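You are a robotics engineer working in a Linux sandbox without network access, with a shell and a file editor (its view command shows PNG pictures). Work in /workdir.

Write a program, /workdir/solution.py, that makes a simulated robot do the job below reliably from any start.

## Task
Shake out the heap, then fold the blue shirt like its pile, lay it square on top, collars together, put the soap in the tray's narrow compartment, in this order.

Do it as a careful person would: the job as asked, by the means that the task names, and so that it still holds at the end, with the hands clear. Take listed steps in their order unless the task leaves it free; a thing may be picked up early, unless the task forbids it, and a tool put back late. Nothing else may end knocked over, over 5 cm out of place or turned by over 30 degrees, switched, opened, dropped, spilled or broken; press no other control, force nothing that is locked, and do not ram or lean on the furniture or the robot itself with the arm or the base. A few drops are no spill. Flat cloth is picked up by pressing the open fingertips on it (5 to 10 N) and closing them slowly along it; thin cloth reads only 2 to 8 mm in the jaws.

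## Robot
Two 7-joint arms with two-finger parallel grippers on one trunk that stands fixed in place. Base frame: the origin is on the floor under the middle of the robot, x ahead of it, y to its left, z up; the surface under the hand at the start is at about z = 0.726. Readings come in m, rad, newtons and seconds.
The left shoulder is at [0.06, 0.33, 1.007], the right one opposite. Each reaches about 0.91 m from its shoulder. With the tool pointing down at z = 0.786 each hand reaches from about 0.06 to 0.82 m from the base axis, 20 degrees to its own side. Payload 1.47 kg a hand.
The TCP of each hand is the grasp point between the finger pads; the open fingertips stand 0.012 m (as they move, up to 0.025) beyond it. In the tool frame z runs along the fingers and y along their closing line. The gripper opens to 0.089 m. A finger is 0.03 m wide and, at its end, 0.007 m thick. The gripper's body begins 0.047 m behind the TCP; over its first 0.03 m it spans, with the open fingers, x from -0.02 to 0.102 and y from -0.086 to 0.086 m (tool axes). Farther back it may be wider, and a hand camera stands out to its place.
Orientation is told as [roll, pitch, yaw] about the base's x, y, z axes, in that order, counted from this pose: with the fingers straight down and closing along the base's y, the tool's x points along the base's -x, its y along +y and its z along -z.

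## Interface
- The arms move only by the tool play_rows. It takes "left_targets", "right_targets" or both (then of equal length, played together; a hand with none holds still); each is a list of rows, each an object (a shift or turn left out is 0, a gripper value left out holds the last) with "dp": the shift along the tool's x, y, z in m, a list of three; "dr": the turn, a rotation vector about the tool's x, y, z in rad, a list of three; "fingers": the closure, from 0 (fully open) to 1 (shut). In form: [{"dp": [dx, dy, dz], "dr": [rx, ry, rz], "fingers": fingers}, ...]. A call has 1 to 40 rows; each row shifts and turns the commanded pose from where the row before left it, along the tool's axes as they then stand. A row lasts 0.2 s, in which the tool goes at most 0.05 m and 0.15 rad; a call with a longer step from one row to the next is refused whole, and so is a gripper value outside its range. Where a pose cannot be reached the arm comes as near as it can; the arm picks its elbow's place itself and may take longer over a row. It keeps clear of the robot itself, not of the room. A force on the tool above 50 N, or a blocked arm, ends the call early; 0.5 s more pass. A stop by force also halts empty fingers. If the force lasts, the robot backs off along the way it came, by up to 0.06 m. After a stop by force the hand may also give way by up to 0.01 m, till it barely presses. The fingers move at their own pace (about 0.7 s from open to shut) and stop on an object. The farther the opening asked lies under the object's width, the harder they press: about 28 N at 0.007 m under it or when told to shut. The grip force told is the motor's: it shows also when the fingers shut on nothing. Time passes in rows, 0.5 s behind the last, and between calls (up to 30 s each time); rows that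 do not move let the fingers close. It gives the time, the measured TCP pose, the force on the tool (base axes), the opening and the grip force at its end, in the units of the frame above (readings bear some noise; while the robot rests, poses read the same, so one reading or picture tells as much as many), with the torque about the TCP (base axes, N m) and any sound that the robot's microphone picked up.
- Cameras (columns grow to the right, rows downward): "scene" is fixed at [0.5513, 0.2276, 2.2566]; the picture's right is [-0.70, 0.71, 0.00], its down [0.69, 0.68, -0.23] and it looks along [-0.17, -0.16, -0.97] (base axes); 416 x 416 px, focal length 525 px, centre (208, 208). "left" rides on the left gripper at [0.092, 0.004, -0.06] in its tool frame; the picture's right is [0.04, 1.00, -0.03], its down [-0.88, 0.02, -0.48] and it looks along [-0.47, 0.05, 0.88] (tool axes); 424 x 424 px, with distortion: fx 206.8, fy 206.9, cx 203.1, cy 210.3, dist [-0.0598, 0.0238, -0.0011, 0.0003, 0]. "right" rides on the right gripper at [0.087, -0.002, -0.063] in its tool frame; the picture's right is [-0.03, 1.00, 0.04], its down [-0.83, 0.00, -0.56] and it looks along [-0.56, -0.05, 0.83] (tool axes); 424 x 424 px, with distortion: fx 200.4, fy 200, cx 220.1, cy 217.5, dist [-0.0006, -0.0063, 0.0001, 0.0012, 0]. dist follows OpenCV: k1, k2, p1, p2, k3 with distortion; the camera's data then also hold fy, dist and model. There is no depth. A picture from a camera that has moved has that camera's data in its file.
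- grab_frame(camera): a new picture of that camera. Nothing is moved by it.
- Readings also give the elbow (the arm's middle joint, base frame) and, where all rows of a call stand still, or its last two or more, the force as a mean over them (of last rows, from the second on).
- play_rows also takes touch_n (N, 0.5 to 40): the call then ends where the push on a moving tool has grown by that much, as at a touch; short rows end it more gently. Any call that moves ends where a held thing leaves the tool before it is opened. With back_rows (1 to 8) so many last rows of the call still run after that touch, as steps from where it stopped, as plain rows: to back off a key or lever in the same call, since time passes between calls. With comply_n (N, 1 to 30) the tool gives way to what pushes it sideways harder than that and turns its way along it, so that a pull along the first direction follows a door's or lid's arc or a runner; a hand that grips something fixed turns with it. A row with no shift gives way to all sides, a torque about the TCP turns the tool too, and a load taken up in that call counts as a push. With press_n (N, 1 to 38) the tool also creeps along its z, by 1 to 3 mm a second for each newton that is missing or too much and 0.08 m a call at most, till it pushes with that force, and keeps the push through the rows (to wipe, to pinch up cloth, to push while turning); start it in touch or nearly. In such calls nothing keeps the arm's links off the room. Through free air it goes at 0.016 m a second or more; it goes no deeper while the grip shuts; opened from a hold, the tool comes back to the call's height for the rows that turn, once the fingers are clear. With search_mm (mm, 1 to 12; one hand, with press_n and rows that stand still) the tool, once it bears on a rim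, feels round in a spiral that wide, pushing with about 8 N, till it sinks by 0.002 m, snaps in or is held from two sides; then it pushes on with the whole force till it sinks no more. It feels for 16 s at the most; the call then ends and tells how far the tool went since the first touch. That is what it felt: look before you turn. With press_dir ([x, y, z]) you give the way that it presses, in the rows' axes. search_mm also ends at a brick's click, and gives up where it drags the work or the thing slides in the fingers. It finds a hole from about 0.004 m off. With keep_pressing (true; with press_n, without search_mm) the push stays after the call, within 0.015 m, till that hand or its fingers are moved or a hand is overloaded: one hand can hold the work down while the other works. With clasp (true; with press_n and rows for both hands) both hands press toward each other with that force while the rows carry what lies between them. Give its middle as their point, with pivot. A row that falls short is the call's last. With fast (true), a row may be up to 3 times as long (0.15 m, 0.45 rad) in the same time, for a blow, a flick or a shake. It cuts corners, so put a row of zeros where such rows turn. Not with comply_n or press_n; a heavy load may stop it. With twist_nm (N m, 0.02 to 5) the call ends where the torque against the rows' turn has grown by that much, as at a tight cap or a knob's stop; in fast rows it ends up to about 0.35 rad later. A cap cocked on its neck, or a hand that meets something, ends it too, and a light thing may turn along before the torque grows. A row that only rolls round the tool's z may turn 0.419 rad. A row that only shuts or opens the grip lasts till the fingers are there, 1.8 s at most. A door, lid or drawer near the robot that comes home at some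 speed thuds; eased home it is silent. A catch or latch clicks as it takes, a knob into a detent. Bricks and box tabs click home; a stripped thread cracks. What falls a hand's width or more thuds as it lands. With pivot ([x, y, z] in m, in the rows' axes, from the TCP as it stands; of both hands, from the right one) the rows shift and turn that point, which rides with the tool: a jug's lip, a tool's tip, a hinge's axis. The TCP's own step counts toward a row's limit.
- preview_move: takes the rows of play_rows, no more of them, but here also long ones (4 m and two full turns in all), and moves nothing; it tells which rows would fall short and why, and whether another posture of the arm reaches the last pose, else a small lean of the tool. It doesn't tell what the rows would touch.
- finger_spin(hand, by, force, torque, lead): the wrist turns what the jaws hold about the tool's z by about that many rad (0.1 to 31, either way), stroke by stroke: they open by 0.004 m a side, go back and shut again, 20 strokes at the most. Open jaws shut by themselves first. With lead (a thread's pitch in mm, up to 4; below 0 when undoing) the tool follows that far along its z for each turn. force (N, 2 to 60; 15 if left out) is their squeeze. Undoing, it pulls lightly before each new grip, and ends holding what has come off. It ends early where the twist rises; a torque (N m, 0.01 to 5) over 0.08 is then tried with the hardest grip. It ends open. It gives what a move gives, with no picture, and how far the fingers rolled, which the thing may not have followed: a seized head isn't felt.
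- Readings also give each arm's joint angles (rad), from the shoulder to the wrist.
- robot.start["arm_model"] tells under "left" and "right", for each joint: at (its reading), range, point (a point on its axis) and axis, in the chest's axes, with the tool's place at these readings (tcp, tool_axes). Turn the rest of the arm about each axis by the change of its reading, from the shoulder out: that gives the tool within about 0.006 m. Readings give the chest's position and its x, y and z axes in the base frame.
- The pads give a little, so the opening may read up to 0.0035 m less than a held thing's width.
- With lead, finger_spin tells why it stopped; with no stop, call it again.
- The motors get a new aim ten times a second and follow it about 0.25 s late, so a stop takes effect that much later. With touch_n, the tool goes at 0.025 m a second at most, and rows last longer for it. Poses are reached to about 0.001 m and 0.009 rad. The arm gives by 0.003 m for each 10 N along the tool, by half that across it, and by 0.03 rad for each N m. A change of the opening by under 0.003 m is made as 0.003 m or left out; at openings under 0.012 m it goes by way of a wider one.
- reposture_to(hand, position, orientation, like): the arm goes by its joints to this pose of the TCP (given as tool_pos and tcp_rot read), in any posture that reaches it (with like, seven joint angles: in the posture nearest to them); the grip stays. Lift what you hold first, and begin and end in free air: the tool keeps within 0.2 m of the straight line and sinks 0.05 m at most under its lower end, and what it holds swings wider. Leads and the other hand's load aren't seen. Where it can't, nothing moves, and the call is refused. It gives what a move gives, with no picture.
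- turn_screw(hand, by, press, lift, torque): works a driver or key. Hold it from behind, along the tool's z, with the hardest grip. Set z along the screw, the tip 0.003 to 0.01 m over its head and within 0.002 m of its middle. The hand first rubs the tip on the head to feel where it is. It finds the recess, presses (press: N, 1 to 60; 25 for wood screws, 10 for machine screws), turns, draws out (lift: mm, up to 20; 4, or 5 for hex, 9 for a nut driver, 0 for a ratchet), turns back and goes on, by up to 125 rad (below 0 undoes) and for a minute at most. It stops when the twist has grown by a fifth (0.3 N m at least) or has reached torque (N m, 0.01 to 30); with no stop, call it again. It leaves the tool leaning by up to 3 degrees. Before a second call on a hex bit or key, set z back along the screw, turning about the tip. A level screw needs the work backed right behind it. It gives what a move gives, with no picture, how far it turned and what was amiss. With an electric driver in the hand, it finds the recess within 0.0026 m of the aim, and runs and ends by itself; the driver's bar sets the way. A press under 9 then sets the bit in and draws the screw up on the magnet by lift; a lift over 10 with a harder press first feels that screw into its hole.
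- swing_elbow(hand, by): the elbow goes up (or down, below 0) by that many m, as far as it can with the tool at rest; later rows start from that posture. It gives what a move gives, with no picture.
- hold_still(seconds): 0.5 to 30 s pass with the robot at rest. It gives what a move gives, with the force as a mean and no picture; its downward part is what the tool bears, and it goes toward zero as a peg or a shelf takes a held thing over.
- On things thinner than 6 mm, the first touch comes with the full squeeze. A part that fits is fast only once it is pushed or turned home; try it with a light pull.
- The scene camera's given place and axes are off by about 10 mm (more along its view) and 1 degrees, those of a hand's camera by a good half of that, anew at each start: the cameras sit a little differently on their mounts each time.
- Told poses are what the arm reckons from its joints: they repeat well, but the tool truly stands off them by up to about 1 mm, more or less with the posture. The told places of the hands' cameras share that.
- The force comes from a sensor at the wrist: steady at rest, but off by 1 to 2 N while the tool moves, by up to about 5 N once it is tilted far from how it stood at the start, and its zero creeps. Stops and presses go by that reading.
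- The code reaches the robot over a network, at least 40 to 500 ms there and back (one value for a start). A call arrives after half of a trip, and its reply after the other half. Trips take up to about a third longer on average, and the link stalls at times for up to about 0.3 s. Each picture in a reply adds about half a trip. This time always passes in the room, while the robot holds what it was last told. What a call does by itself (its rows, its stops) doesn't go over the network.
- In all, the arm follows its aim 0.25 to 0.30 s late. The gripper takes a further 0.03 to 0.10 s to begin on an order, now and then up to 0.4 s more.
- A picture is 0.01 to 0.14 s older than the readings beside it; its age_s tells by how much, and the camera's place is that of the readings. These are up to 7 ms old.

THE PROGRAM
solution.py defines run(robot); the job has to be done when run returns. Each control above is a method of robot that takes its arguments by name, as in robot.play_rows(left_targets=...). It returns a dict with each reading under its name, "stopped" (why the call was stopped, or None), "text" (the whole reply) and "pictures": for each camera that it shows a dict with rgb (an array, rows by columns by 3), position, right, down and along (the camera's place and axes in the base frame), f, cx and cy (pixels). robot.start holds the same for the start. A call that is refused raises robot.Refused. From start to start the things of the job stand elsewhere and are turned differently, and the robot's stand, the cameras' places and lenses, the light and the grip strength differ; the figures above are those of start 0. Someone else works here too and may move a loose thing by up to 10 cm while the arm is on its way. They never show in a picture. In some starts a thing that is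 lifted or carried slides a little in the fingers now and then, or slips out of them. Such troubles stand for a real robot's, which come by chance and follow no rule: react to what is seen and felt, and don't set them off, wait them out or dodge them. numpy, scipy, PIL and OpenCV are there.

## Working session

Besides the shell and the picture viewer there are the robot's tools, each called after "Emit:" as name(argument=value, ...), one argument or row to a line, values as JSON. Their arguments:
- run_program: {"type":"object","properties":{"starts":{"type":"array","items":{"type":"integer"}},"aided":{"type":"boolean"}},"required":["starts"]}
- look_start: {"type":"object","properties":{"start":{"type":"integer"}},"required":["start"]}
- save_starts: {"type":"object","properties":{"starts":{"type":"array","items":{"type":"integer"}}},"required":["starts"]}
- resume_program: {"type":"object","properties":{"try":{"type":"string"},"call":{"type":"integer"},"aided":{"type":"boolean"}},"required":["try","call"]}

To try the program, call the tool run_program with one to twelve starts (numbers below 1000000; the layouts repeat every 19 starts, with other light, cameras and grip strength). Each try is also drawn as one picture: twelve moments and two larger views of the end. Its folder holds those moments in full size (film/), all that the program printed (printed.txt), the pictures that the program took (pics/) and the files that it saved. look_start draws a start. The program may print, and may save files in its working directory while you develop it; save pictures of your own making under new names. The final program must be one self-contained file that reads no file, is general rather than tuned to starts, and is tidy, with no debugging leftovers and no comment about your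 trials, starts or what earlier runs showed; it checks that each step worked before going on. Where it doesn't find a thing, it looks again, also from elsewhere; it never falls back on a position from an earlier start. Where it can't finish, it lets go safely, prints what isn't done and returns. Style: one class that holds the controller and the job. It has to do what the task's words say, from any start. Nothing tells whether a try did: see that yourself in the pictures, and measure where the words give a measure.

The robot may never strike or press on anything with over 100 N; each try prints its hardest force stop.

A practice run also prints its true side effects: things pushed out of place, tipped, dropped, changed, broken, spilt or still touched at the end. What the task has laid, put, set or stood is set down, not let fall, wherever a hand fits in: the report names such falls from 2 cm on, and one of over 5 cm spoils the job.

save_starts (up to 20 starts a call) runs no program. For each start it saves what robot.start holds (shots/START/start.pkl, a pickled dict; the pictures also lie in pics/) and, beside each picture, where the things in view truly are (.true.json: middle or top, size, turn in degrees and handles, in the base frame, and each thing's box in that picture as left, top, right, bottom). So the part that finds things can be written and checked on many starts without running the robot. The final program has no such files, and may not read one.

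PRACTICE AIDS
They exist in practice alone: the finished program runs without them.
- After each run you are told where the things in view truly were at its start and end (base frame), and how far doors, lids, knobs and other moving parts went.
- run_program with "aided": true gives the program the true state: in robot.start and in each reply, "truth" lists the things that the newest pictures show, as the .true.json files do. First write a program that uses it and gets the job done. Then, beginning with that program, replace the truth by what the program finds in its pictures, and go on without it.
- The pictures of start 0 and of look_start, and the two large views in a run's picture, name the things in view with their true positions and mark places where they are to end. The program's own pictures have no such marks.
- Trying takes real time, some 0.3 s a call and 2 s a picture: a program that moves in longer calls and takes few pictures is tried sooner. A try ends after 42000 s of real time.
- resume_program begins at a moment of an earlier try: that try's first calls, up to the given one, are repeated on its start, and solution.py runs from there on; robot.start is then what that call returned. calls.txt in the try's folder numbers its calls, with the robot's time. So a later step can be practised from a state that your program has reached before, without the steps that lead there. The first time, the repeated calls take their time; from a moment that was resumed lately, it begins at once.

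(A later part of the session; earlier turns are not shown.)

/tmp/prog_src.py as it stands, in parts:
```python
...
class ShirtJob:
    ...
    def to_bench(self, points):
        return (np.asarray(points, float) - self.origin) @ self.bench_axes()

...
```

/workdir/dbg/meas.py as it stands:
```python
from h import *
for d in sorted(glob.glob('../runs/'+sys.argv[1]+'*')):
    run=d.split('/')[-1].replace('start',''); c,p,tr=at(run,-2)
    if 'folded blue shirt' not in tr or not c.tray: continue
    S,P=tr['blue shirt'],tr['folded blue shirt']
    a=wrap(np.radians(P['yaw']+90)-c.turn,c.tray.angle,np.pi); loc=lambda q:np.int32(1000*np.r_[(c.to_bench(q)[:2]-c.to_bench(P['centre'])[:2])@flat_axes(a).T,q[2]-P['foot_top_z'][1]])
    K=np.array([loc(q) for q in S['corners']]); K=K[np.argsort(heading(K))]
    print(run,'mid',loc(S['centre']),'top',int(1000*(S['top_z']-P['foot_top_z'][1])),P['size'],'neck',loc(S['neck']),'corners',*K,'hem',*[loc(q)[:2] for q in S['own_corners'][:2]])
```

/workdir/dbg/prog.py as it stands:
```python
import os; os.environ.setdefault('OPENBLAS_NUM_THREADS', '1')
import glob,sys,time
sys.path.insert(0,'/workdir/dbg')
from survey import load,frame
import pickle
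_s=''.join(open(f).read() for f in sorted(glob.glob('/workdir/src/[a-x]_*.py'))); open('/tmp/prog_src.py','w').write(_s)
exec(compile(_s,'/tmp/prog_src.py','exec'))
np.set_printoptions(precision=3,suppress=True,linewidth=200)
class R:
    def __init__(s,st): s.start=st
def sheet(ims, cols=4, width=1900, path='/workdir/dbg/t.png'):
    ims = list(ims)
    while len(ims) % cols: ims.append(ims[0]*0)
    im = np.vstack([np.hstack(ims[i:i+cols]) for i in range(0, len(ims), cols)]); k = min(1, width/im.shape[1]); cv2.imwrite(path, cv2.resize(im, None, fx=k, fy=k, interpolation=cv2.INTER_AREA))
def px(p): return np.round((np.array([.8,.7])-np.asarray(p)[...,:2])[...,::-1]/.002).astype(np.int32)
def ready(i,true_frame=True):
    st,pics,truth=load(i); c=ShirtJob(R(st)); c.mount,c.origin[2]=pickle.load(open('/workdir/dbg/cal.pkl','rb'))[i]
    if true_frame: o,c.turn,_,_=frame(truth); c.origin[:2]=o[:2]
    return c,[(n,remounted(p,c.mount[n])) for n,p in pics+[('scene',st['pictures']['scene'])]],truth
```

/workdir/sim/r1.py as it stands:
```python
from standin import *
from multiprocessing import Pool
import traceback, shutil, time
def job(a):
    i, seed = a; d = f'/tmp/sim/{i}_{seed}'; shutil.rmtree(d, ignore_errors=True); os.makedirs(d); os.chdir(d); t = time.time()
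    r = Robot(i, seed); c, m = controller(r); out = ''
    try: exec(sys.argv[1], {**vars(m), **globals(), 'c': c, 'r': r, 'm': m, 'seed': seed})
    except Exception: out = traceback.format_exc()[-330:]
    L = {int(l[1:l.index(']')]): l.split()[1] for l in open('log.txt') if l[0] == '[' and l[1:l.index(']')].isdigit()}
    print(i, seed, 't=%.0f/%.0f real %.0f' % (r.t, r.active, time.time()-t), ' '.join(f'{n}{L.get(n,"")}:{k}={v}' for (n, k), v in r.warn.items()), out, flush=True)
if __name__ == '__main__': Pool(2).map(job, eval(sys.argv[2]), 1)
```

```bash
cd /workdir; grep -rn "wall" --include=*.py dbg sim | cut -c1-330 | head; sed -n 1,30p sim/standin.py | cut -c1-200; ./lg 025_109 78 86
```

```text
"""local stand-in robot: arm kinematics + local cloth + crude pictures"""
import sys, os; sys.path[:0] = ['/workdir/sim', '/workdir/dev']
import cloth as C
from cloth import X, N, UV, PLY, cv2
from mock import *
def unit(a): return np.array([np.cos(a), np.sin(a)])
def ax(a): return np.array([unit(a), unit(a+np.pi/2)])
def quad(b): return b[0]+np.array([[1, 1], [1, -1], [-1, -1], [-1, 1]])*b[2]/2@ax(b[1])
def wrap(a): return (a+np.pi) % (2*np.pi)-np.pi
def key(x, y): return X[np.linalg.norm(UV-[x, y], axis=1).argmin(), :3].astype(float)
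class Robot(Mock):
    def __init__(s, i, seed=0, **par):
        s.start = pickle.load(open(f'/workdir/shots/{i}/start.pkl', 'rb')); L = pickle.load(open('/workdir/sim/layouts2.pkl', 'rb'))[i]
        s.o, s.a = L['origin'], L['turn']; s.B = Rot.from_rotvec([0, 0, s.a]).as_matrix(); s.tray = s.base([.3, -.41, 0])[:2]
        s.box = {k: list(L[k]) for k in ('tray', 'soap', 'basket')}; s.home = {k: list(v) for k, v in s.box.items()}
        s.q = {h: np.array(s.start[h+'_joint angles']) for h in M}; s.w = {h: .089 for h in M}; s.t = 0; s.n = 0; s.warn = {}; s.active = 0
        s.cam = {}
        for h in M:
            p, R = fk(h, s.q[h])[:2]; c = s.start['pictures'][h]; s.cam[h] = {k: R.T@(np.array(c[k])-p*(k == 'position')) for k in ('position', 'right', 'down', 'along')}
        s.r = r = np.random.RandomState(seed); s.c = C.Cloth(**{**dict(muc=r.uniform(.4, .7), mut=r.uniform(.4, .6), bend=r.uniform(1.5e-6, 4e-6), th=.0035), **par})
        X[:] = pickle.load(open(f'/workdir/sim/data/{seed%200}.pkl', 'rb'))[0][0]; X[:N, :2] += [.02, .02]
        s.held = {h: None for h in M}; s.gap = dict(s.w); s.wake = 0; s.lag = {}; s.film = None; s.solids()
    def base(s, p): return np.asarray(p, float)@s.B.T+s.o
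    def tip(s, h): p, R = fk(h, s.q[h])[:2]; return (p+.025*R[:, 2]-s.o)@s.B, s.B.T@R
    def pile(s): t = s.box['tray']; return t[0]+.028*unit(t[1]), t[1], np.array([.35, .286])
    def solids(s):
        t, p, b = s.box['tray'], s.pile(), s.box['basket']; s.c.boxes([(t[0], t[1], t[2]/2-.01, .016, .4), (p[0], p[1], p[2]/2, .043, .6), (b[0], b[1], b[2]/2-.04, .05, .3)])
    def floor(s, p):
        b = s.pile(); f = .043*(abs(ax(b[1])@(p[:2]-b[0])) < b[2]/2).all()
        return f+min(.0005*((np.linalg.norm(X[:N, :2]-p[:2], axis=1) < .02) & (X[:N, 2] < f+.05)).sum(), .006)
[79] pic left put_basket/look_at .12
[81] pic left put_basket/look_at .12
 find_basket (Box(centre=([.421, .461]), angle=(6.661338147750939e-16), size=([.285, .243])), (.07800000000000001))
[83] pic left locate_soap/look_at .12
 find_soap Box(centre=([.09 , .514]), angle=(.0), size=([.072, .052]))
[85] pic left locate_soap/look_at .12
 find_soap Box(centre=([.091, .518]), angle=(.0), size=([.074, .048]))
```

View /workdir/runs/025_start109/film.png

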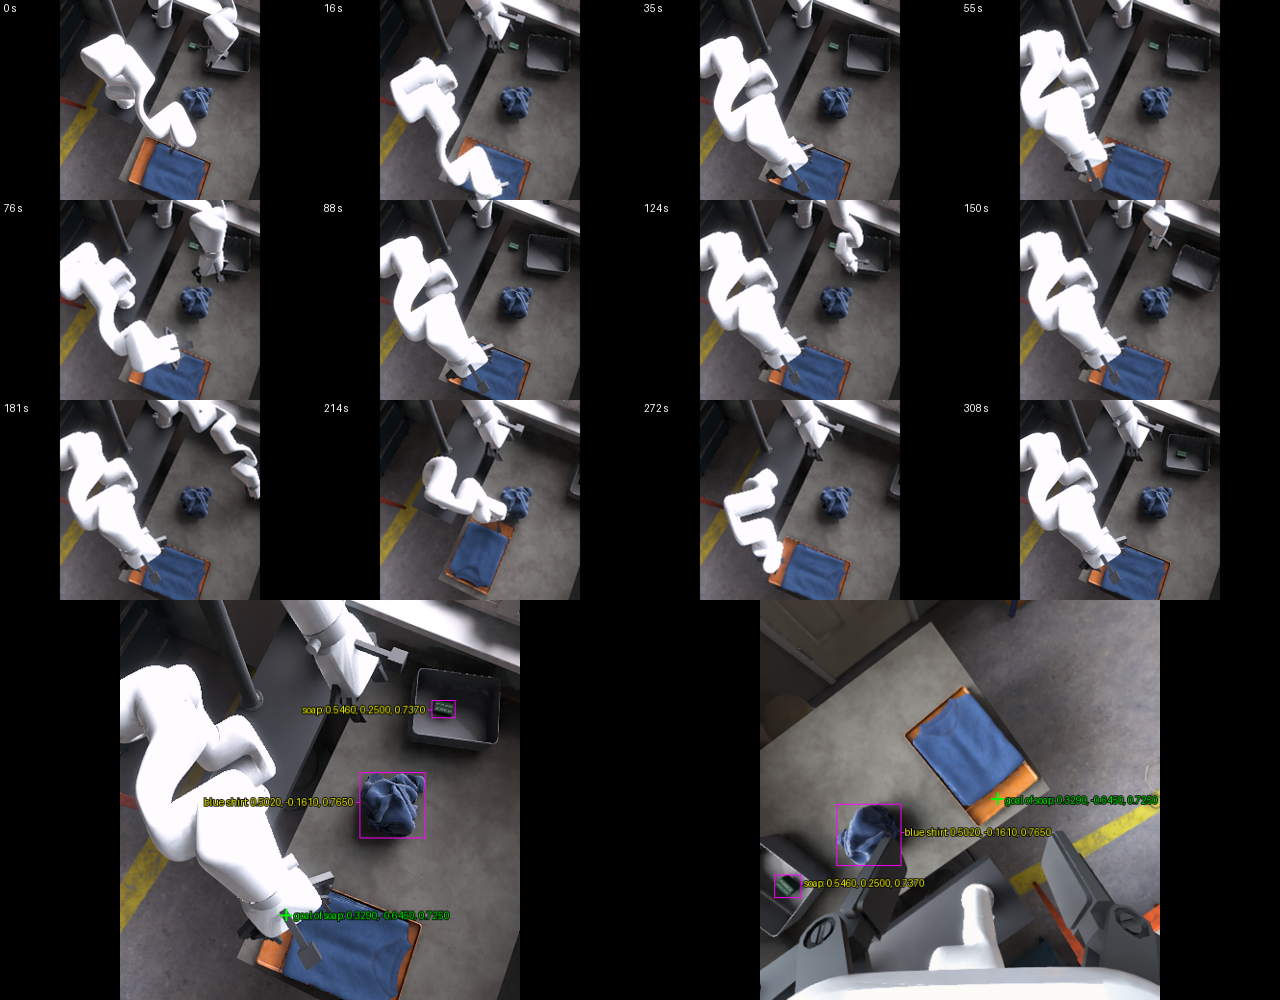

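```bash
cd /workdir; grep -n "wall" dev/mock.py | cut -c1-400; ./ed <<'E'
rep("(0.24, -0.07)","(0.24, -0.03)")
rep("[[0.19, self.to_bench([0.06, 0, 0])[1]]]", "[self.to_bench([0.48, 0, 0])[:2]]")
rep("[0.0, 0.3], [0.18, 0.12]", "[0.0, 0.3], [0.19, 0.12]")
E
cd sim; python3 r1.py "$(cat /tmp/q.txt)" '[(i,0) for i in range(19)]'; time python3 r1.py "$(cat /tmp/fold.txt)" '[(18,0),(16,1),(11,0),(11,1),(14,0),(14,1),(6,0),(12,1)]'
```

```text
30:                    if d>s.warn.get((s.n,'wall'),0): s.warn[(s.n,'at')]=((p-s.o)@s.B+[0,r,0]).round(2)
31:                    s.flag('wall',d)
2.9 1 0 t=87/0 real 1  
2.85 0 0 t=88/0 real 1  
2.88 2 0 t=88/0 real 1  
2.83 3 0 t=88/0 real 1  
2.84 4 0 t=87/0 real 1  
2.94 5 0 t=87/0 real 1  
2.96 6 0 t=88/0 real 1  
2.89 7 0 t=88/0 real 1  
2.95 9 0 t=88/0 real 1 41store_soap/carry_soap:rwhip=0.81 
2.95 8 0 t=88/0 real 1  
2.95 10 0 t=87/0 real 1  
2.96 11 0 t=90/0 real 1 13put_basket/move_basket:lwhip=1.164 
2.89 12 0 t=88/0 real 1 39store_soap/carry_soap:rwhip=0.925 41store_soap/carry_soap:rwhip=0.993 
2.84 13 0 t=88/0 real 1  
2.96 14 0 t=87/0 real 1  
2.96 15 0 t=88/0 real 1 41store_soap/carry_soap:rwhip=0.925 
2.95 16 0 t=87/0 real 1  
2.82 17 0 t=87/0 real 1  
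2.92 18 0 t=87/0 real 1  
16 1 t=216/21 real 13 29travel/reposture:arms=0.019 30fold_onto_pile/pinch:arms=0.015 31fold_onto_pile/pinch:arms=0.006 32fold_onto_pile/pinch:arms=0.009 33<module>/fold_onto_pile:arms=0.014 
the folded shirt sticks out over its pile
18 0 t=233/21 real 13 29travel/reposture:arms=-0.008 30fold_onto_pile/pinch:arms=-0.015 33<module>/fold_onto_pile:arms=-0.012 
the folded shirt sticks out over its pile
11 0 t=229/21 real 13 59put_basket/move_basket:lwhip=1.164 101put_basket/move_basket:lwhip=1.487 
the folded shirt sticks out over its pile
11 1 t=228/21 real 13 26travel/reposture:arms=0.0 27fold_onto_pile/pinch:arms=-0.005 28fold_onto_pile/pinch:arms=-0.012 29fold_onto_pile/pinch:arms=-0.012 30fold_onto_pile/pinch:arms=-0.011 31<module>/fold_onto_pile:arms=-0.012 59put_basket/move_basket:lwhip=1.164 101put_basket/move_basket:lwhip=1.487 
14 0 t=41/10 real 5  olution.py", line 1235, in side_fold_line
    try: r = super().side_fold_line(*a); s.log('LINE', *r[0], r[1]); return r
             ~~~~~~~~~~~~~~~~~~~~~~^^^^
  File "/workdir/solution.py", line 1107, in side_fold_line
    raise Trouble("the doubled shirt does not lie square")
sol.Trouble: the doubled shirt does not lie square

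6 0 t=35/9 real 5 4travel/reposture:arms=0.047 5fold_across/pinch:arms=0.037 6fold_across/pinch:arms=0.018 7fold_across/pinch:arms=0.019 8fold_across/pinch:arms=0.026 9<module>/fold_across:arms=0.031 olution.py", line 1235, in side_fold_line
    try: r = super().side_fold_line(*a); s.log('LINE', *r[0], r[1]); return r
             ~~~~~~~~~~~~~~~~~~~~~~^^^^
  File "/workdir/solution.py", line 1107, in side_fold_line
    raise Trouble("the doubled shirt does not lie square")
sol.Trouble: the doubled shirt does not lie square

the folded shirt sticks out over its pile
14 1 t=230/21 real 14 29travel/reposture:arms=0.02 30fold_onto_pile/pinch:arms=0.015 31fold_onto_pile/pinch:arms=0.006 32fold_onto_pile/pinch:arms=0.009 33<module>/fold_onto_pile:arms=0.015 
the folded shirt sticks out over its pile
12 1 t=228/21 real 13 4travel/reposture:arms=0.02 5fold_across/pinch:arms=0.023 6fold_across/pinch:arms=0.019 7fold_across/pinch:arms=0.02 8fold_across/pinch:arms=0.022 9<module>/fold_across:arms=0.015 27travel/reposture:arms=0.017 28fold_onto_pile/pinch:arms=0.017 29fold_onto_pile/pinch:arms=0.014 30fold_onto_pile/pinch:arms=0.013 31fold_onto_pile/pinch:arms=0.012 32fold_onto_pile/pinch:arms=0.012 33<module>/fold_onto_pile:arms=-0.001 87store_soap/carry_soap:rwhip=0.925 89store_soap/carry_soap:rwhip=0.993 
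real	0m49.887s
user	1m28.391s
sys	0m0.587s
```

Emit:
run_program(
  starts=[125,132,120,122,126,127,128,129,130,131,118,123],
  aided=true,
)

```text
start 125: the program ran to its end; ended at 538 s after 245 calls; force stops 0; side effects: none; picture: runs/027_start125/film.png
truly, at the start (base frame, m): blue shirt middle [0.473, -0.025, 0.783], its own corners (two of the hem, then the upper outer ends) [[0.566, -0.022, 0.742], [0.461, -0.042, 0.741], [0.56, 0.096, 0.751], [0.538, -0.087, 0.74]], the middle of its top edge [0.366, 0.012, 0.743], 12% lying open; soap middle [0.353, 0.402, 0.752], turned 99.0 degrees; tray's narrow compartment top [0.282, -0.492, 0.743], turned -88.0 degrees; washing basket middle [0.58, 0.396, 0.78], turned -8.0 degrees; folded blue shirt middle [0.52, -0.487, 0.772], turned -87.0 degrees; folded blue shirt middle [0.536, -0.476, 0.752], turned -89.0 degrees; orange van tray middle [0.483, -0.485, 0.748], turned -88.0 degrees
truly, at the end (base frame, m): blue shirt middle [0.51, -0.471, 0.795], its own corners (two of the hem, then the upper outer ends) [[0.648, -0.387, 0.784], [0.631, -0.462, 0.786], [0.574, -0.383, 0.783], [0.538, -0.504, 0.792]], the middle of its top edge [0.691, -0.463, 0.784], 28% lying open; soap middle [0.278, -0.523, 0.755], turned 94.0 degrees; tray's narrow compartment top [0.28, -0.49, 0.743], turned -86.0 degrees; folded blue shirt middle [0.519, -0.477, 0.772], turned -85.0 degrees; orange van tray middle [0.481, -0.476, 0.748], turned -86.0 degrees; folded blue shirt middle [0.533, -0.463, 0.752], turned -87.0 degrees

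start 132: the program ran to its end; ended at 539 s after 251 calls; force stops 0; side effects: none; picture: runs/027_start132/film.png
truly, at the start (base frame, m): blue shirt middle [0.457, -0.157, 0.773], its own corners (two of the hem, then the upper outer ends) [[0.551, -0.151, 0.732], [0.446, -0.175, 0.731], [0.54, -0.034, 0.741], [0.524, -0.218, 0.73]], the middle of its top edge [0.349, -0.123, 0.733], 12% lying open; soap middle [0.345, 0.23, 0.742], turned -150.0 degrees; tray's narrow compartment top [0.284, -0.618, 0.733], turned -88.0 degrees; folded blue shirt middle [0.523, -0.613, 0.762], turned -86.0 degrees; orange van tray middle [0.486, -0.61, 0.738], turned -88.0 degrees; folded blue shirt middle [0.538, -0.603, 0.742], turned -89.0 degrees
truly, at the end (base frame, m): blue shirt middle [0.509, -0.611, 0.785], its own corners (two of the hem, then the upper outer ends) [[0.631, -0.588, 0.786], [0.631, -0.631, 0.779], [0.556, -0.562, 0.782], [0.573, -0.675, 0.773]], the middle of its top edge [0.697, -0.609, 0.774], 28% lying open; soap middle [0.278, -0.653, 0.746], turned 92.0 degrees; tray's narrow compartment top [0.282, -0.619, 0.733], turned -88.0 degrees; folded blue shirt middle [0.522, -0.615, 0.762], turned -87.0 degrees; orange van tray middle [0.484, -0.612, 0.738], turned -88.0 degrees; folded blue shirt middle [0.537, -0.605, 0.742], turned -89.0 degrees

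start 120: the program ran to its end; ended at 516 s after 231 calls; force stops 0; side effects: none; picture: runs/027_start120/film.png
truly, at the start (base frame, m): blue shirt middle [0.556, 0.061, 0.773], its own corners (two of the hem, then the upper outer ends) [[0.649, 0.058, 0.732], [0.543, 0.044, 0.73], [0.65, 0.176, 0.741], [0.617, -0.006, 0.73]], the middle of its top edge [0.451, 0.105, 0.733], 12% lying open; soap middle [0.441, 0.458, 0.742], turned 74.0 degrees; tray's narrow compartment top [0.33, -0.384, 0.733], turned -98.0 degrees; folded blue shirt middle [0.564, -0.42, 0.762], turned -97.0 degrees; orange van tray middle [0.528, -0.411, 0.738], turned -98.0 degrees
truly, at the end (base frame, m): blue shirt middle [0.552, -0.409, 0.785], its own corners (two of the hem, then the upper outer ends) [[0.674, -0.376, 0.774], [0.675, -0.444, 0.775], [0.624, -0.35, 0.773], [0.581, -0.449, 0.781]], the middle of its top edge [0.733, -0.419, 0.774], 28% lying open; soap middle [0.324, -0.418, 0.746], turned 84.0 degrees; tray's narrow compartment top [0.329, -0.385, 0.733], turned -96.0 degrees; folded blue shirt middle [0.563, -0.413, 0.762], turned -94.0 degrees; orange van tray middle [0.527, -0.405, 0.738], turned -96.0 degrees; folded blue shirt middle [0.581, -0.408, 0.742], turned -97.0 degrees

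start 122: the program ran to its end; ended at 428 s after 236 calls; force stops 0; side effects: none; picture: runs/027_start122/film.png
truly, at the start (base frame, m): blue shirt middle [0.528, -0.054, 0.782], its own corners (two of the hem, then the upper outer ends) [[0.621, -0.048, 0.742], [0.517, -0.072, 0.74], [0.611, 0.069, 0.75], [0.595, -0.114, 0.739]], the middle of its top edge [0.419, -0.02, 0.743], 12% lying open; soap middle [0.417, 0.374, 0.751], turned 38.0 degrees; tray's narrow compartment top [0.342, -0.49, 0.742], turned -94.0 degrees; folded blue shirt middle [0.579, -0.511, 0.772], turned -93.0 degrees; orange van tray middle [0.542, -0.504, 0.747], turned -94.0 degrees; folded blue shirt middle [0.596, -0.51, 0.751], turned -95.0 degrees
truly, at the end (base frame, m): blue shirt middle [0.565, -0.505, 0.795], its own corners (two of the hem, then the upper outer ends) [[0.704, -0.464, 0.786], [0.682, -0.553, 0.787], [0.612, -0.439, 0.79], [0.607, -0.534, 0.791]], the middle of its top edge [0.748, -0.515, 0.783], 29% lying open; soap middle [0.332, -0.523, 0.755], turned -92.0 degrees; tray's narrow compartment top [0.339, -0.492, 0.742], turned -92.0 degrees; folded blue shirt middle [0.576, -0.505, 0.772], turned -91.0 degrees; orange van tray middle [0.539, -0.499, 0.747], turned -92.0 degrees; folded blue shirt middle [0.593, -0.502, 0.751], turned -94.0 degrees

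start 126: the program ran to its end; ended at 497 s after 249 calls; force stops 0; side effects: none; picture: runs/027_start126/film.png
truly, at the start (base frame, m): blue shirt middle [0.559, 0.079, 0.761], its own corners (two of the hem, then the upper outer ends) [[0.506, 0.109, 0.741], [0.58, 0.108, 0.73], [0.489, -0.063, 0.729], [0.518, 0.12, 0.729]], the middle of its top edge [0.691, 0.027, 0.732], 15% lying open; soap middle [0.461, 0.34, 0.742], turned 52.0 degrees; tray's narrow compartment top [0.382, -0.425, 0.732], turned -94.0 degrees; washing basket middle [0.759, 0.367, 0.77], turned -4.0 degrees; orange van tray middle [0.596, -0.44, 0.738], turned -94.0 degrees; folded blue shirt middle [0.636, -0.446, 0.762], turned -93.0 degrees; folded blue shirt middle [0.654, -0.442, 0.741], turned -95.0 degrees
truly, at the end (base frame, m): blue shirt middle [0.614, -0.453, 0.783], its own corners (two of the hem, then the upper outer ends) [[0.747, -0.414, 0.773], [0.749, -0.497, 0.78], [0.665, -0.398, 0.788], [0.646, -0.516, 0.773]], the middle of its top edge [0.798, -0.475, 0.773], 28% lying open; soap middle [0.373, -0.461, 0.746], turned 84.0 degrees; tray's narrow compartment top [0.382, -0.429, 0.732], turned -96.0 degrees; folded blue shirt middle [0.636, -0.458, 0.762], turned -94.0 degrees; orange van tray middle [0.596, -0.45, 0.738], turned -96.0 degrees; folded blue shirt middle [0.653, -0.456, 0.741], turned -97.0 degrees

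start 127: the program ran to its end; ended at 539 s after 308 calls; force stops 0; side effects: none; picture: runs/027_start127/film.png
truly, at the start (base frame, m): blue shirt middle [0.547, 0.013, 0.775], its own corners (two of the hem, then the upper outer ends) [[0.455, -0.006, 0.734], [0.555, 0.032, 0.733], [0.482, -0.121, 0.743], [0.472, 0.064, 0.732]], the middle of its top edge [0.659, -0.005, 0.735], 12% lying open; soap middle [0.373, 0.371, 0.745], turned -24.0 degrees; tray's narrow compartment top [0.466, -0.513, 0.735], turned -81.0 degrees; washing basket middle [0.68, 0.39, 0.776], turned 14.0 degrees; folded blue shirt middle [0.699, -0.478, 0.764], turned -79.0 degrees; orange van tray middle [0.662, -0.48, 0.74], turned -81.0 degrees
truly, at the end (base frame, m): blue shirt middle [0.681, -0.483, 0.786], its own corners (two of the hem, then the upper outer ends) [[0.81, -0.413, 0.776], [0.818, -0.487, 0.782], [0.72, -0.433, 0.788], [0.71, -0.522, 0.783]], the middle of its top edge [0.866, -0.457, 0.776], 29% lying open; soap middle [0.464, -0.555, 0.749], turned -82.0 degrees; tray's narrow compartment top [0.464, -0.518, 0.735], turned -82.0 degrees; folded blue shirt middle [0.698, -0.487, 0.764], turned -80.0 degrees; orange van tray middle [0.661, -0.489, 0.74], turned -82.0 degrees; folded blue shirt middle [0.713, -0.478, 0.744], turned -83.0 degrees
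Not done: shaking out, folding and stacking the shirt (the shirt is not in the jaws).

start 128: the program ran to its end; ended at 934 s after 396 calls; force stops 0; side effects: none; picture: runs/027_start128/film.png
truly, at the start (base frame, m): blue shirt middle [0.502, -0.161, 0.765], its own corners (two of the hem, then the upper outer ends) [[0.595, -0.155, 0.725], [0.491, -0.179, 0.723], [0.585, -0.038, 0.733], [0.569, -0.221, 0.722]], the middle of its top edge [0.393, -0.127, 0.726], 12% lying open; soap middle [0.339, 0.229, 0.734], turned -178.0 degrees; tray's narrow compartment top [0.33, -0.64, 0.725], turned -88.0 degrees; folded blue shirt middle [0.552, -0.637, 0.755], turned -87.0 degrees; washing basket middle [0.579, 0.245, 0.761], turned 16.0 degrees; folded blue shirt middle [0.567, -0.628, 0.734], turned -89.0 degrees; orange van tray middle [0.518, -0.634, 0.73], turned -88.0 degrees
truly, at the end (base frame, m): blue shirt middle [0.534, -0.636, 0.78], its own corners (two of the hem, then the upper outer ends) [[0.652, -0.618, 0.773], [0.624, -0.625, 0.781], [0.608, -0.564, 0.765], [0.578, -0.635, 0.789]], the middle of its top edge [0.723, -0.621, 0.767], 28% lying open; soap middle [0.32, -0.67, 0.743], turned 86.0 degrees; tray's narrow compartment top [0.329, -0.637, 0.725], turned -87.0 degrees; folded blue shirt middle [0.551, -0.631, 0.755], turned -86.0 degrees; orange van tray middle [0.516, -0.629, 0.73], turned -87.0 degrees; folded blue shirt middle [0.566, -0.621, 0.734], turned -89.0 degrees

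start 129: the program ran to its end; ended at 620 s after 300 calls; force stops 0; side effects: shirt basket hangs over the edge; picture: runs/027_start129/film.png
truly, at the start (base frame, m): blue shirt middle [0.498, -0.016, 0.764], its own corners (two of the hem, then the upper outer ends) [[0.41, -0.032, 0.726], [0.532, -0.028, 0.725], [0.48, -0.176, 0.73], [0.438, 0.034, 0.725]], the middle of its top edge [0.613, -0.063, 0.728], 13% lying open; soap middle [0.388, 0.294, 0.738], turned -168.0 degrees; tray's narrow compartment top [0.341, -0.521, 0.728], turned -94.0 degrees; folded blue shirt middle [0.59, -0.541, 0.758], turned -93.0 degrees; orange van tray middle [0.551, -0.535, 0.734], turned -94.0 degrees; folded blue shirt middle [0.607, -0.539, 0.737], turned -95.0 degrees; washing basket middle [0.706, 0.303, 0.765], turned -2.0 degrees
truly, at the end (base frame, m): blue shirt middle [0.464, 0.012, 0.732], its own corners (two of the hem, then the upper outer ends) [[0.592, 0.345, 0.726], [0.326, 0.329, 0.73], [0.395, -0.194, 0.733], [0.768, -0.066, 0.728]], the middle of its top edge [0.453, -0.262, 0.726], 72% lying open; soap middle [0.946, 0.328, 0.742], turned 177.0 degrees; tray's narrow compartment top [0.341, -0.521, 0.728], turned -94.0 degrees

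start 130: the program ran to its end; ended at 438 s after 241 calls; force stops 0; side effects: none; picture: runs/027_start130/film.png
truly, at the start (base frame, m): blue shirt middle [0.472, -0.103, 0.774], its own corners (two of the hem, then the upper outer ends) [[0.379, -0.109, 0.734], [0.483, -0.085, 0.732], [0.39, -0.226, 0.742], [0.405, -0.043, 0.731]], the middle of its top edge [0.581, -0.136, 0.735], 12% lying open; soap middle [0.359, 0.197, 0.743], turned 148.0 degrees; tray's narrow compartment top [0.341, -0.603, 0.735], turned -89.0 degrees; folded blue shirt middle [0.582, -0.605, 0.764], turned -88.0 degrees; orange van tray middle [0.544, -0.601, 0.74], turned -89.0 degrees; folded blue shirt middle [0.597, -0.598, 0.744], turned -91.0 degrees
truly, at the end (base frame, m): blue shirt middle [0.556, -0.605, 0.786], its own corners (two of the hem, then the upper outer ends) [[0.679, -0.56, 0.775], [0.697, -0.625, 0.781], [0.604, -0.552, 0.784], [0.595, -0.654, 0.775]], the middle of its top edge [0.74, -0.61, 0.775], 28% lying open; soap middle [0.332, -0.634, 0.747], turned 90.0 degrees; tray's narrow compartment top [0.336, -0.604, 0.735], turned -90.0 degrees; folded blue shirt middle [0.577, -0.608, 0.764], turned -89.0 degrees; orange van tray middle [0.539, -0.604, 0.74], turned -90.0 degrees; folded blue shirt middle [0.594, -0.602, 0.744], turned -91.0 degrees

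start 131: the program ran to its end; ended at 461 s after 246 calls; force stops 0; side effects: none; picture: runs/027_start131/film.png
truly, at the start (base frame, m): blue shirt middle [0.595, -0.005, 0.765], its own corners (two of the hem, then the upper outer ends) [[0.687, 0.005, 0.724], [0.585, -0.024, 0.722], [0.671, 0.122, 0.733], [0.664, -0.062, 0.722]], the middle of its top edge [0.484, 0.023, 0.725], 12% lying open; soap middle [0.401, 0.412, 0.735], turned -56.0 degrees; tray's narrow compartment top [0.438, -0.48, 0.725], turned -85.0 degrees; washing basket middle [0.706, 0.37, 0.76], turned -6.0 degrees
truly, at the end (base frame, m): blue shirt middle [0.664, -0.465, 0.777], its own corners (two of the hem, then the upper outer ends) [[0.798, -0.415, 0.775], [0.787, -0.466, 0.771], [0.715, -0.402, 0.765], [0.705, -0.511, 0.773]], the middle of its top edge [0.846, -0.453, 0.766], 27% lying open; soap middle [0.435, -0.52, 0.739], turned -85.0 degrees; tray's narrow compartment top [0.438, -0.484, 0.725], turned -85.0 degrees; folded blue shirt middle [0.68, -0.465, 0.754], turned -84.0 degrees; orange van tray middle [0.641, -0.465, 0.73], turned -85.0 degrees; folded blue shirt middle [0.694, -0.455, 0.734], turned -86.0 degrees

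start 118: the program ran to its end; ended at 676 s after 311 calls; force stops 0; side effects: shirt basket hangs over the edge; picture: runs/027_start118/film.png
truly, at the start (base frame, m): blue shirt middle [0.555, 0.065, 0.777], its own corners (two of the hem, then the upper outer ends) [[0.494, 0.027, 0.739], [0.606, 0.063, 0.745], [0.57, -0.03, 0.738], [0.515, 0.096, 0.738]], the middle of its top edge [0.679, -0.002, 0.745], 13% lying open; soap middle [0.422, 0.392, 0.749], turned -145.0 degrees; tray's narrow compartment top [0.502, -0.478, 0.741], turned -85.0 degrees
truly, at the end (base frame, m): blue shirt middle [0.519, 0.045, 0.743], its own corners (two of the hem, then the upper outer ends) [[0.322, 0.399, 0.739], [0.656, 0.375, 0.739], [0.764, -0.096, 0.747], [0.574, -0.085, 0.756]], the middle of its top edge [0.438, -0.241, 0.739], 67% lying open; soap middle [0.957, 0.448, 0.753], turned -176.0 degrees; tray's narrow compartment top [0.502, -0.478, 0.741], turned -85.0 degrees

start 123: the program ran to its end; ended at 484 s after 253 calls; force stops 0; side effects: none; picture: runs/027_start123/film.png
truly, at the start (base frame, m): blue shirt middle [0.495, -0.041, 0.777], its own corners (two of the hem, then the upper outer ends) [[0.401, -0.041, 0.737], [0.507, -0.023, 0.735], [0.405, -0.159, 0.745], [0.431, 0.024, 0.735]], the middle of its top edge [0.601, -0.08, 0.738], 12% lying open; soap middle [0.439, 0.245, 0.748], turned 100.0 degrees; tray's narrow compartment top [0.334, -0.543, 0.738], turned -95.0 degrees; washing basket middle [0.707, 0.312, 0.774], turned 3.0 degrees
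truly, at the end (base frame, m): blue shirt middle [0.554, -0.573, 0.788], its own corners (two of the hem, then the upper outer ends) [[0.7, -0.545, 0.778], [0.67, -0.636, 0.793], [0.604, -0.516, 0.786], [0.596, -0.632, 0.778]], the middle of its top edge [0.726, -0.607, 0.778], 27% lying open; soap middle [0.328, -0.577, 0.752], turned 84.0 degrees; tray's narrow compartment top [0.334, -0.547, 0.738], turned -97.0 degrees; folded blue shirt middle [0.571, -0.578, 0.767], turned -95.0 degrees; orange van tray middle [0.534, -0.57, 0.743], turned -97.0 degrees; folded blue shirt middle [0.588, -0.577, 0.747], turned -98.0 degrees
```

```bash
cd /workdir; grep "LET GO\|REFUSED\|Trouble\|Error" runs/027*/log.txt | cut -c6-120 | sed 's/log.txt//'; cat runs/027*/printed.txt; for d in runs/027*; do echo $d $(grep " pic \|NECK" $d/log.txt | awk '/NECK/{print "N"$2 substr($3,1,1); next}{print $NF}' | uniq | tr '\n' ' '); done; cd dbg; python3 meas.py 027; python3 h.py 4 $(for d in ../runs/027*; do echo 027_${d##*start}:-2; done)
```

```text
027_start118/:LET GO stopped in row 2 (left hand): the held thing left the tool; the commanded pose is now t
027_start118/:LET GO the doubled shirt does not lie square
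027_start118/:AssertionError
027_start125/:LET GO the soap is not in the jaws
027_start126/:REFUSED ['travel', 'reposture'] it found no way there; nothing moved
027_start126/:REFUSED ['travel', 'reposture'] it found no way there; nothing moved
027_start127/:LET GO the folded shirt sticks out over its pile
027_start127/:LET GO the shirt is not in the jaws
027_start127/:LET GO stopped in row 6 (left hand): the held thing left the tool; the commanded pose is now t
027_start127/:LET GO the shirt is not in the jaws
027_start127/:LET GO the shirt is not in the jaws
027_start128/:LET GO the folded shirt sticks out over its pile
027_start129/:LET GO stopped in row 8 (left hand): the held thing left the tool; the commanded pose is now t
027_start129/:AssertionError
027_start131/:LET GO the shirt is not in the jaws
027_start131/:REFUSED ['travel', 'reposture'] it found no way there; nothing moved
027_start131/:REFUSED ['travel', 'reposture'] it found no way there; nothing moved
Not done: shaking out, folding and stacking the shirt (the shirt is not in the jaws).
runs/027_start118 0.13 0.15 0.67 0.71 0.81 N0.18F 0.81 N0.48T 0.79 N0.61T 0.84 N0.17T 0.68 N0.22F 0.78 N0.34T 0.83 N0.58T 0.84 0.39 0.16 0.44 0.78 0.67
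runs/027_start120 0.12 0.23 0.64 0.78 N0.71T 0.89 0.49 0.28 N0.56T 0.28
runs/027_start122 0.12 0.22 0.66 0.78 N0.73T 0.88 0.48 0.29 N0.65T 0.29
runs/027_start123 0.12 0.19 0.61 0.86 N0.13F 0.85 N0.64T 0.9 0.49 0.27 N0.78T 0.27
runs/027_start125 0.12 0.23 0.63 0.76 N0.68T 0.87 0.49 0.27 N0.57T 0.27 0.28
runs/027_start126 0.15 0.22 0.64 0.83 N0.15F 0.84 N0.71T 0.89 0.49 0.28 N0.66T 0.28
runs/027_start127 0.12 0.19 0.64 0.86 N0.22F 0.85 N0.67T 0.9 0.5 0.28 0.29
runs/027_start128 0.12 0.18 0.62 0.81 N0.16F 0.84 N0.67T 0.86 0.49 0.29 0.18 0.14 0.47 0.75 N0.16T 0.81 N0.11F 0.81 N0.69T 0.88 0.51 0.28 N0.59T 0.28
runs/027_start129 0.13 0.09 0.15 0.18 0.26 0.53 0.71 0.72 0.7 N0.61T 0.78 0.69 0.71 0.72 N0.17F 0.73 N0.68T 0.79 0.7 N0.12F 0.72
runs/027_start130 0.12 0.19 0.65 0.84 N0.09F 0.85 N0.71T 0.89 0.51 0.28 N0.70T 0.28
runs/027_start131 0.12 0.23 0.64 0.78 N0.66T 0.89 0.51 0.27 N0.48T 0.27
runs/027_start132 0.12 0.21 0.61 0.79 N0.13F 0.85 N0.66T 0.9 0.5 0.28 N0.63T 0.28
027_118 mid [-160  526  -37] top -4 [0.286, 0.372, 0.02] neck [-271  250  -41] corners [ 76 338 -39] [ 81 827 -31] [-319  899  -41] [-349  254  -47] hem [-319  899] [  9 840]
027_120 mid [-11   3  13] top 45 [0.286, 0.372, 0.02] neck [170   5   2] corners [-149 -130   27] [ 161 -140    1] [149 140  31] [-167  131   32] hem [108  44] [113 -23]
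027_122 mid [-10   0  14] top 53 [0.286, 0.372, 0.02] neck [172  -6   2] corners [-166 -106   23] [ 161 -144    4] [155 134  27] [-169  124   29] hem [127  43] [106 -46]
027_123 mid [-17   3  11] top 42 [0.286, 0.372, 0.02] neck [156 -15   1] corners [-181 -119   19] [ 143 -138   18] [138 140   1] [-159  142   20] hem [125  44] [103 -49]
027_125 mid [-8  6 13] top 46 [0.286, 0.372, 0.02] neck [172  -1   2] corners [-153 -127   18] [ 172 -133   -4] [148 132  32] [-175  130   18] hem [136  78] [112   5]
027_126 mid [-22   3  11] top 47 [0.286, 0.372, 0.02] neck [162  -5   1] corners [-171 -124   27] [ 155 -136   14] [140 140   7] [-175  134   29] hem [107  51] [115 -31]
027_127 mid [-16   6  12] top 45 [0.286, 0.372, 0.02] neck [170   0   2] corners [-179 -117   31] [ 158 -128   14] [151 143   8] [-180  136   27] hem [123  53] [118 -20]
027_128 mid [-17  -3  16] top 56 [0.286, 0.372, 0.02] neck [172  -2   3] corners [-172 -128   23] [ 174 -133   15] [159 138  22] [-178  116   17] hem [101   5] [73  0]
027_129 mid [-154  545  -36] top -3 [0.286, 0.372, 0.02] neck [-151  271  -42] corners [ 57 365 -32] [ 43 857 -30] [-346  889  -42] [-341  272  -31] hem [-44 884] [-309  854]
027_130 mid [-20   3  12] top 54 [0.286, 0.372, 0.02] neck [162  -4   1] corners [-181 -124   20] [ 150 -137    5] [144 140  11] [-183  125   39] hem [102  46] [119 -19]
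027_131 mid [-15   1  13] top 41 [0.286, 0.372, 0.02] neck [166  -5   2] corners [-184 -114   24] [ 162 -135    3] [150 133  15] [-171  130   24] hem [122  37] [106 -12]
027_132 mid [-12   4  13] top 50 [0.286, 0.372, 0.02] neck [175  -3   2] corners [-177 -118   33] [ 159 -120   17] [165 137   3] [-162  135   31] hem [110  21] [108 -21]Traceback (most recent call last):
  File "/workdir/dbg/h.py", line 28, in <module>
    sheet([packet(a.split(':')[0],int(a.split(':')[1])) for a in sys.argv[2:]],int(sys.argv[1]))
           ~~~~~~^^^^^^^^^^^^^^^^^^^^^^^^^^^^^^^^^^^^^^
  File "/workdir/dbg/h.py", line 21, in packet
    im,f=patch(c,p,b.centre,.25,.058,size,a); S=tr['blue shirt']; loc=lambda q:(c.to_bench(q)[...,:2]-b.centre)@flat_axes(a).T
         ~~~~~^^^^^^^^^^^^^^^^^^^^^^^^^^^^^^
  File "/workdir/dbg/h.py", line 18, in patch
    return cv2.remap(np.ascontiguousarray(p['rgb'][...,::-1]),project(p,c.to_base(np.dstack([g,np.full(g.shape[:2],h)]))).astype(np.float32),None,cv2.INTER_CUBIC), lambda q: np.int32(np.round(((half-(np.asarray(q)[...,:2]-centre)@flat_axes(angle).T)/(2*half)*(size-1))[...,::-1]))
                                          ~^^^^^^^
TypeError: 'NoneType' object is not subscriptable
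```

View /workdir/dbg/t.png

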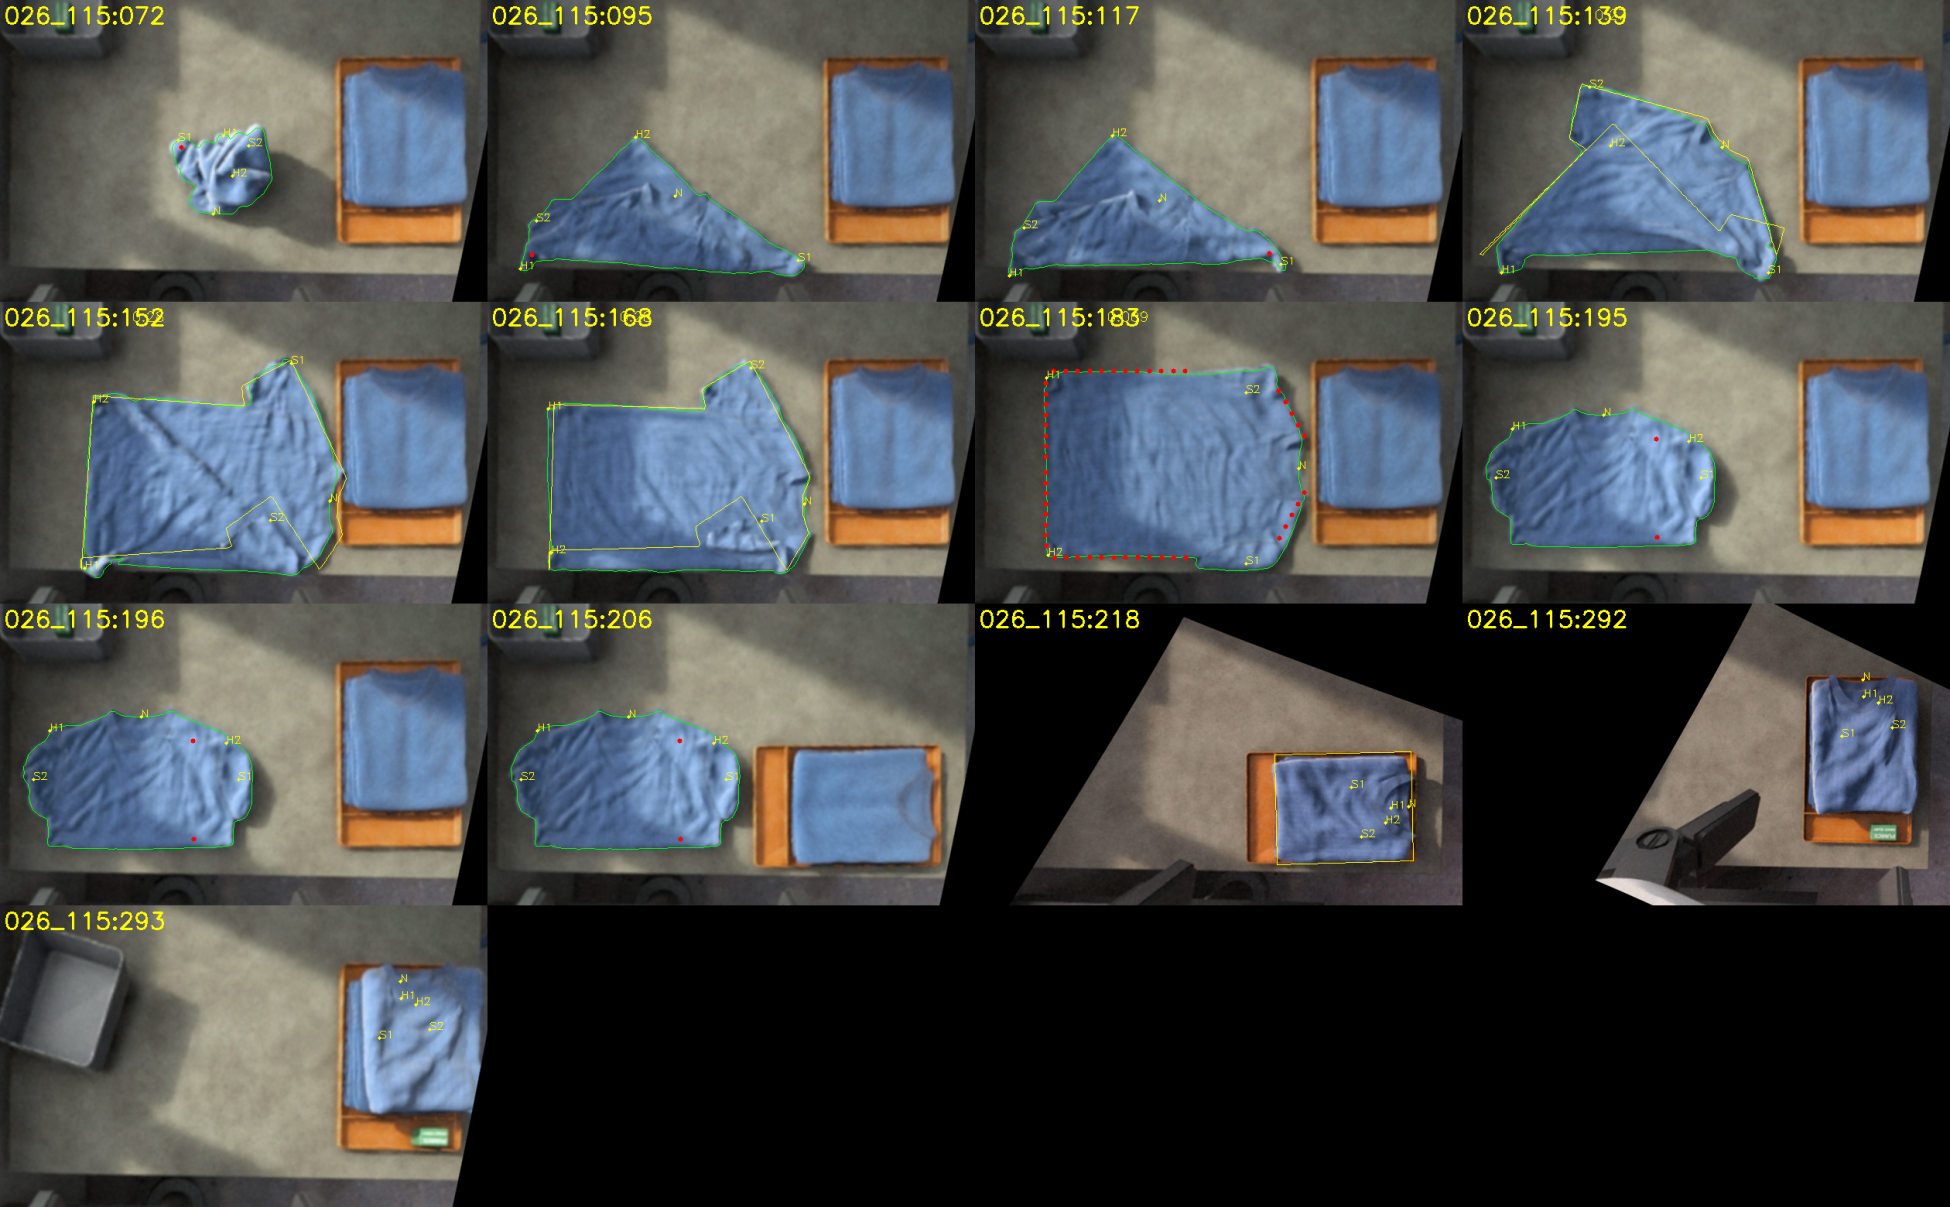

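```bash
cd /workdir/dbg; grep -n "check_packet" ../runs/027_start12[78]/log.txt | cut -c1-90; python3 h.py 4 $(for n in 120 122 123 125 126 127 128 130 131 132; do echo 027_$n:-2; done) $(for n in 127 128; do echo 027_$n:$(grep "pic right check_packet" ../runs/027_start$n/log.txt | head -1 | sed 's/^\[\([0-9]*\).*/\1/'); done)
```

```text
../runs/027_start127/log.txt:210:[181] pic right stack_shirt/check_packet [23, -45, 4] [16
../runs/027_start127/log.txt:212:[183] pic right check_packet/look_at [23, -45, 4] [16, -4
../runs/027_start128/log.txt:205:[176] pic right stack_shirt/check_packet [19, -43, 5] [12
../runs/027_start128/log.txt:207:[178] pic right check_packet/look_at [19, -43, 5] [12, -4
../runs/027_start128/log.txt:374:[321] pic right stack_shirt/check_packet [17, -16, 5] [18
../runs/027_start128/log.txt:376:[323] pic right check_packet/look_at [17, -16, 5] [18, -1
../runs/027_start128/log.txt:378:[325] pic right check_packet/look_at [17, -16, 5] [18, -1
```

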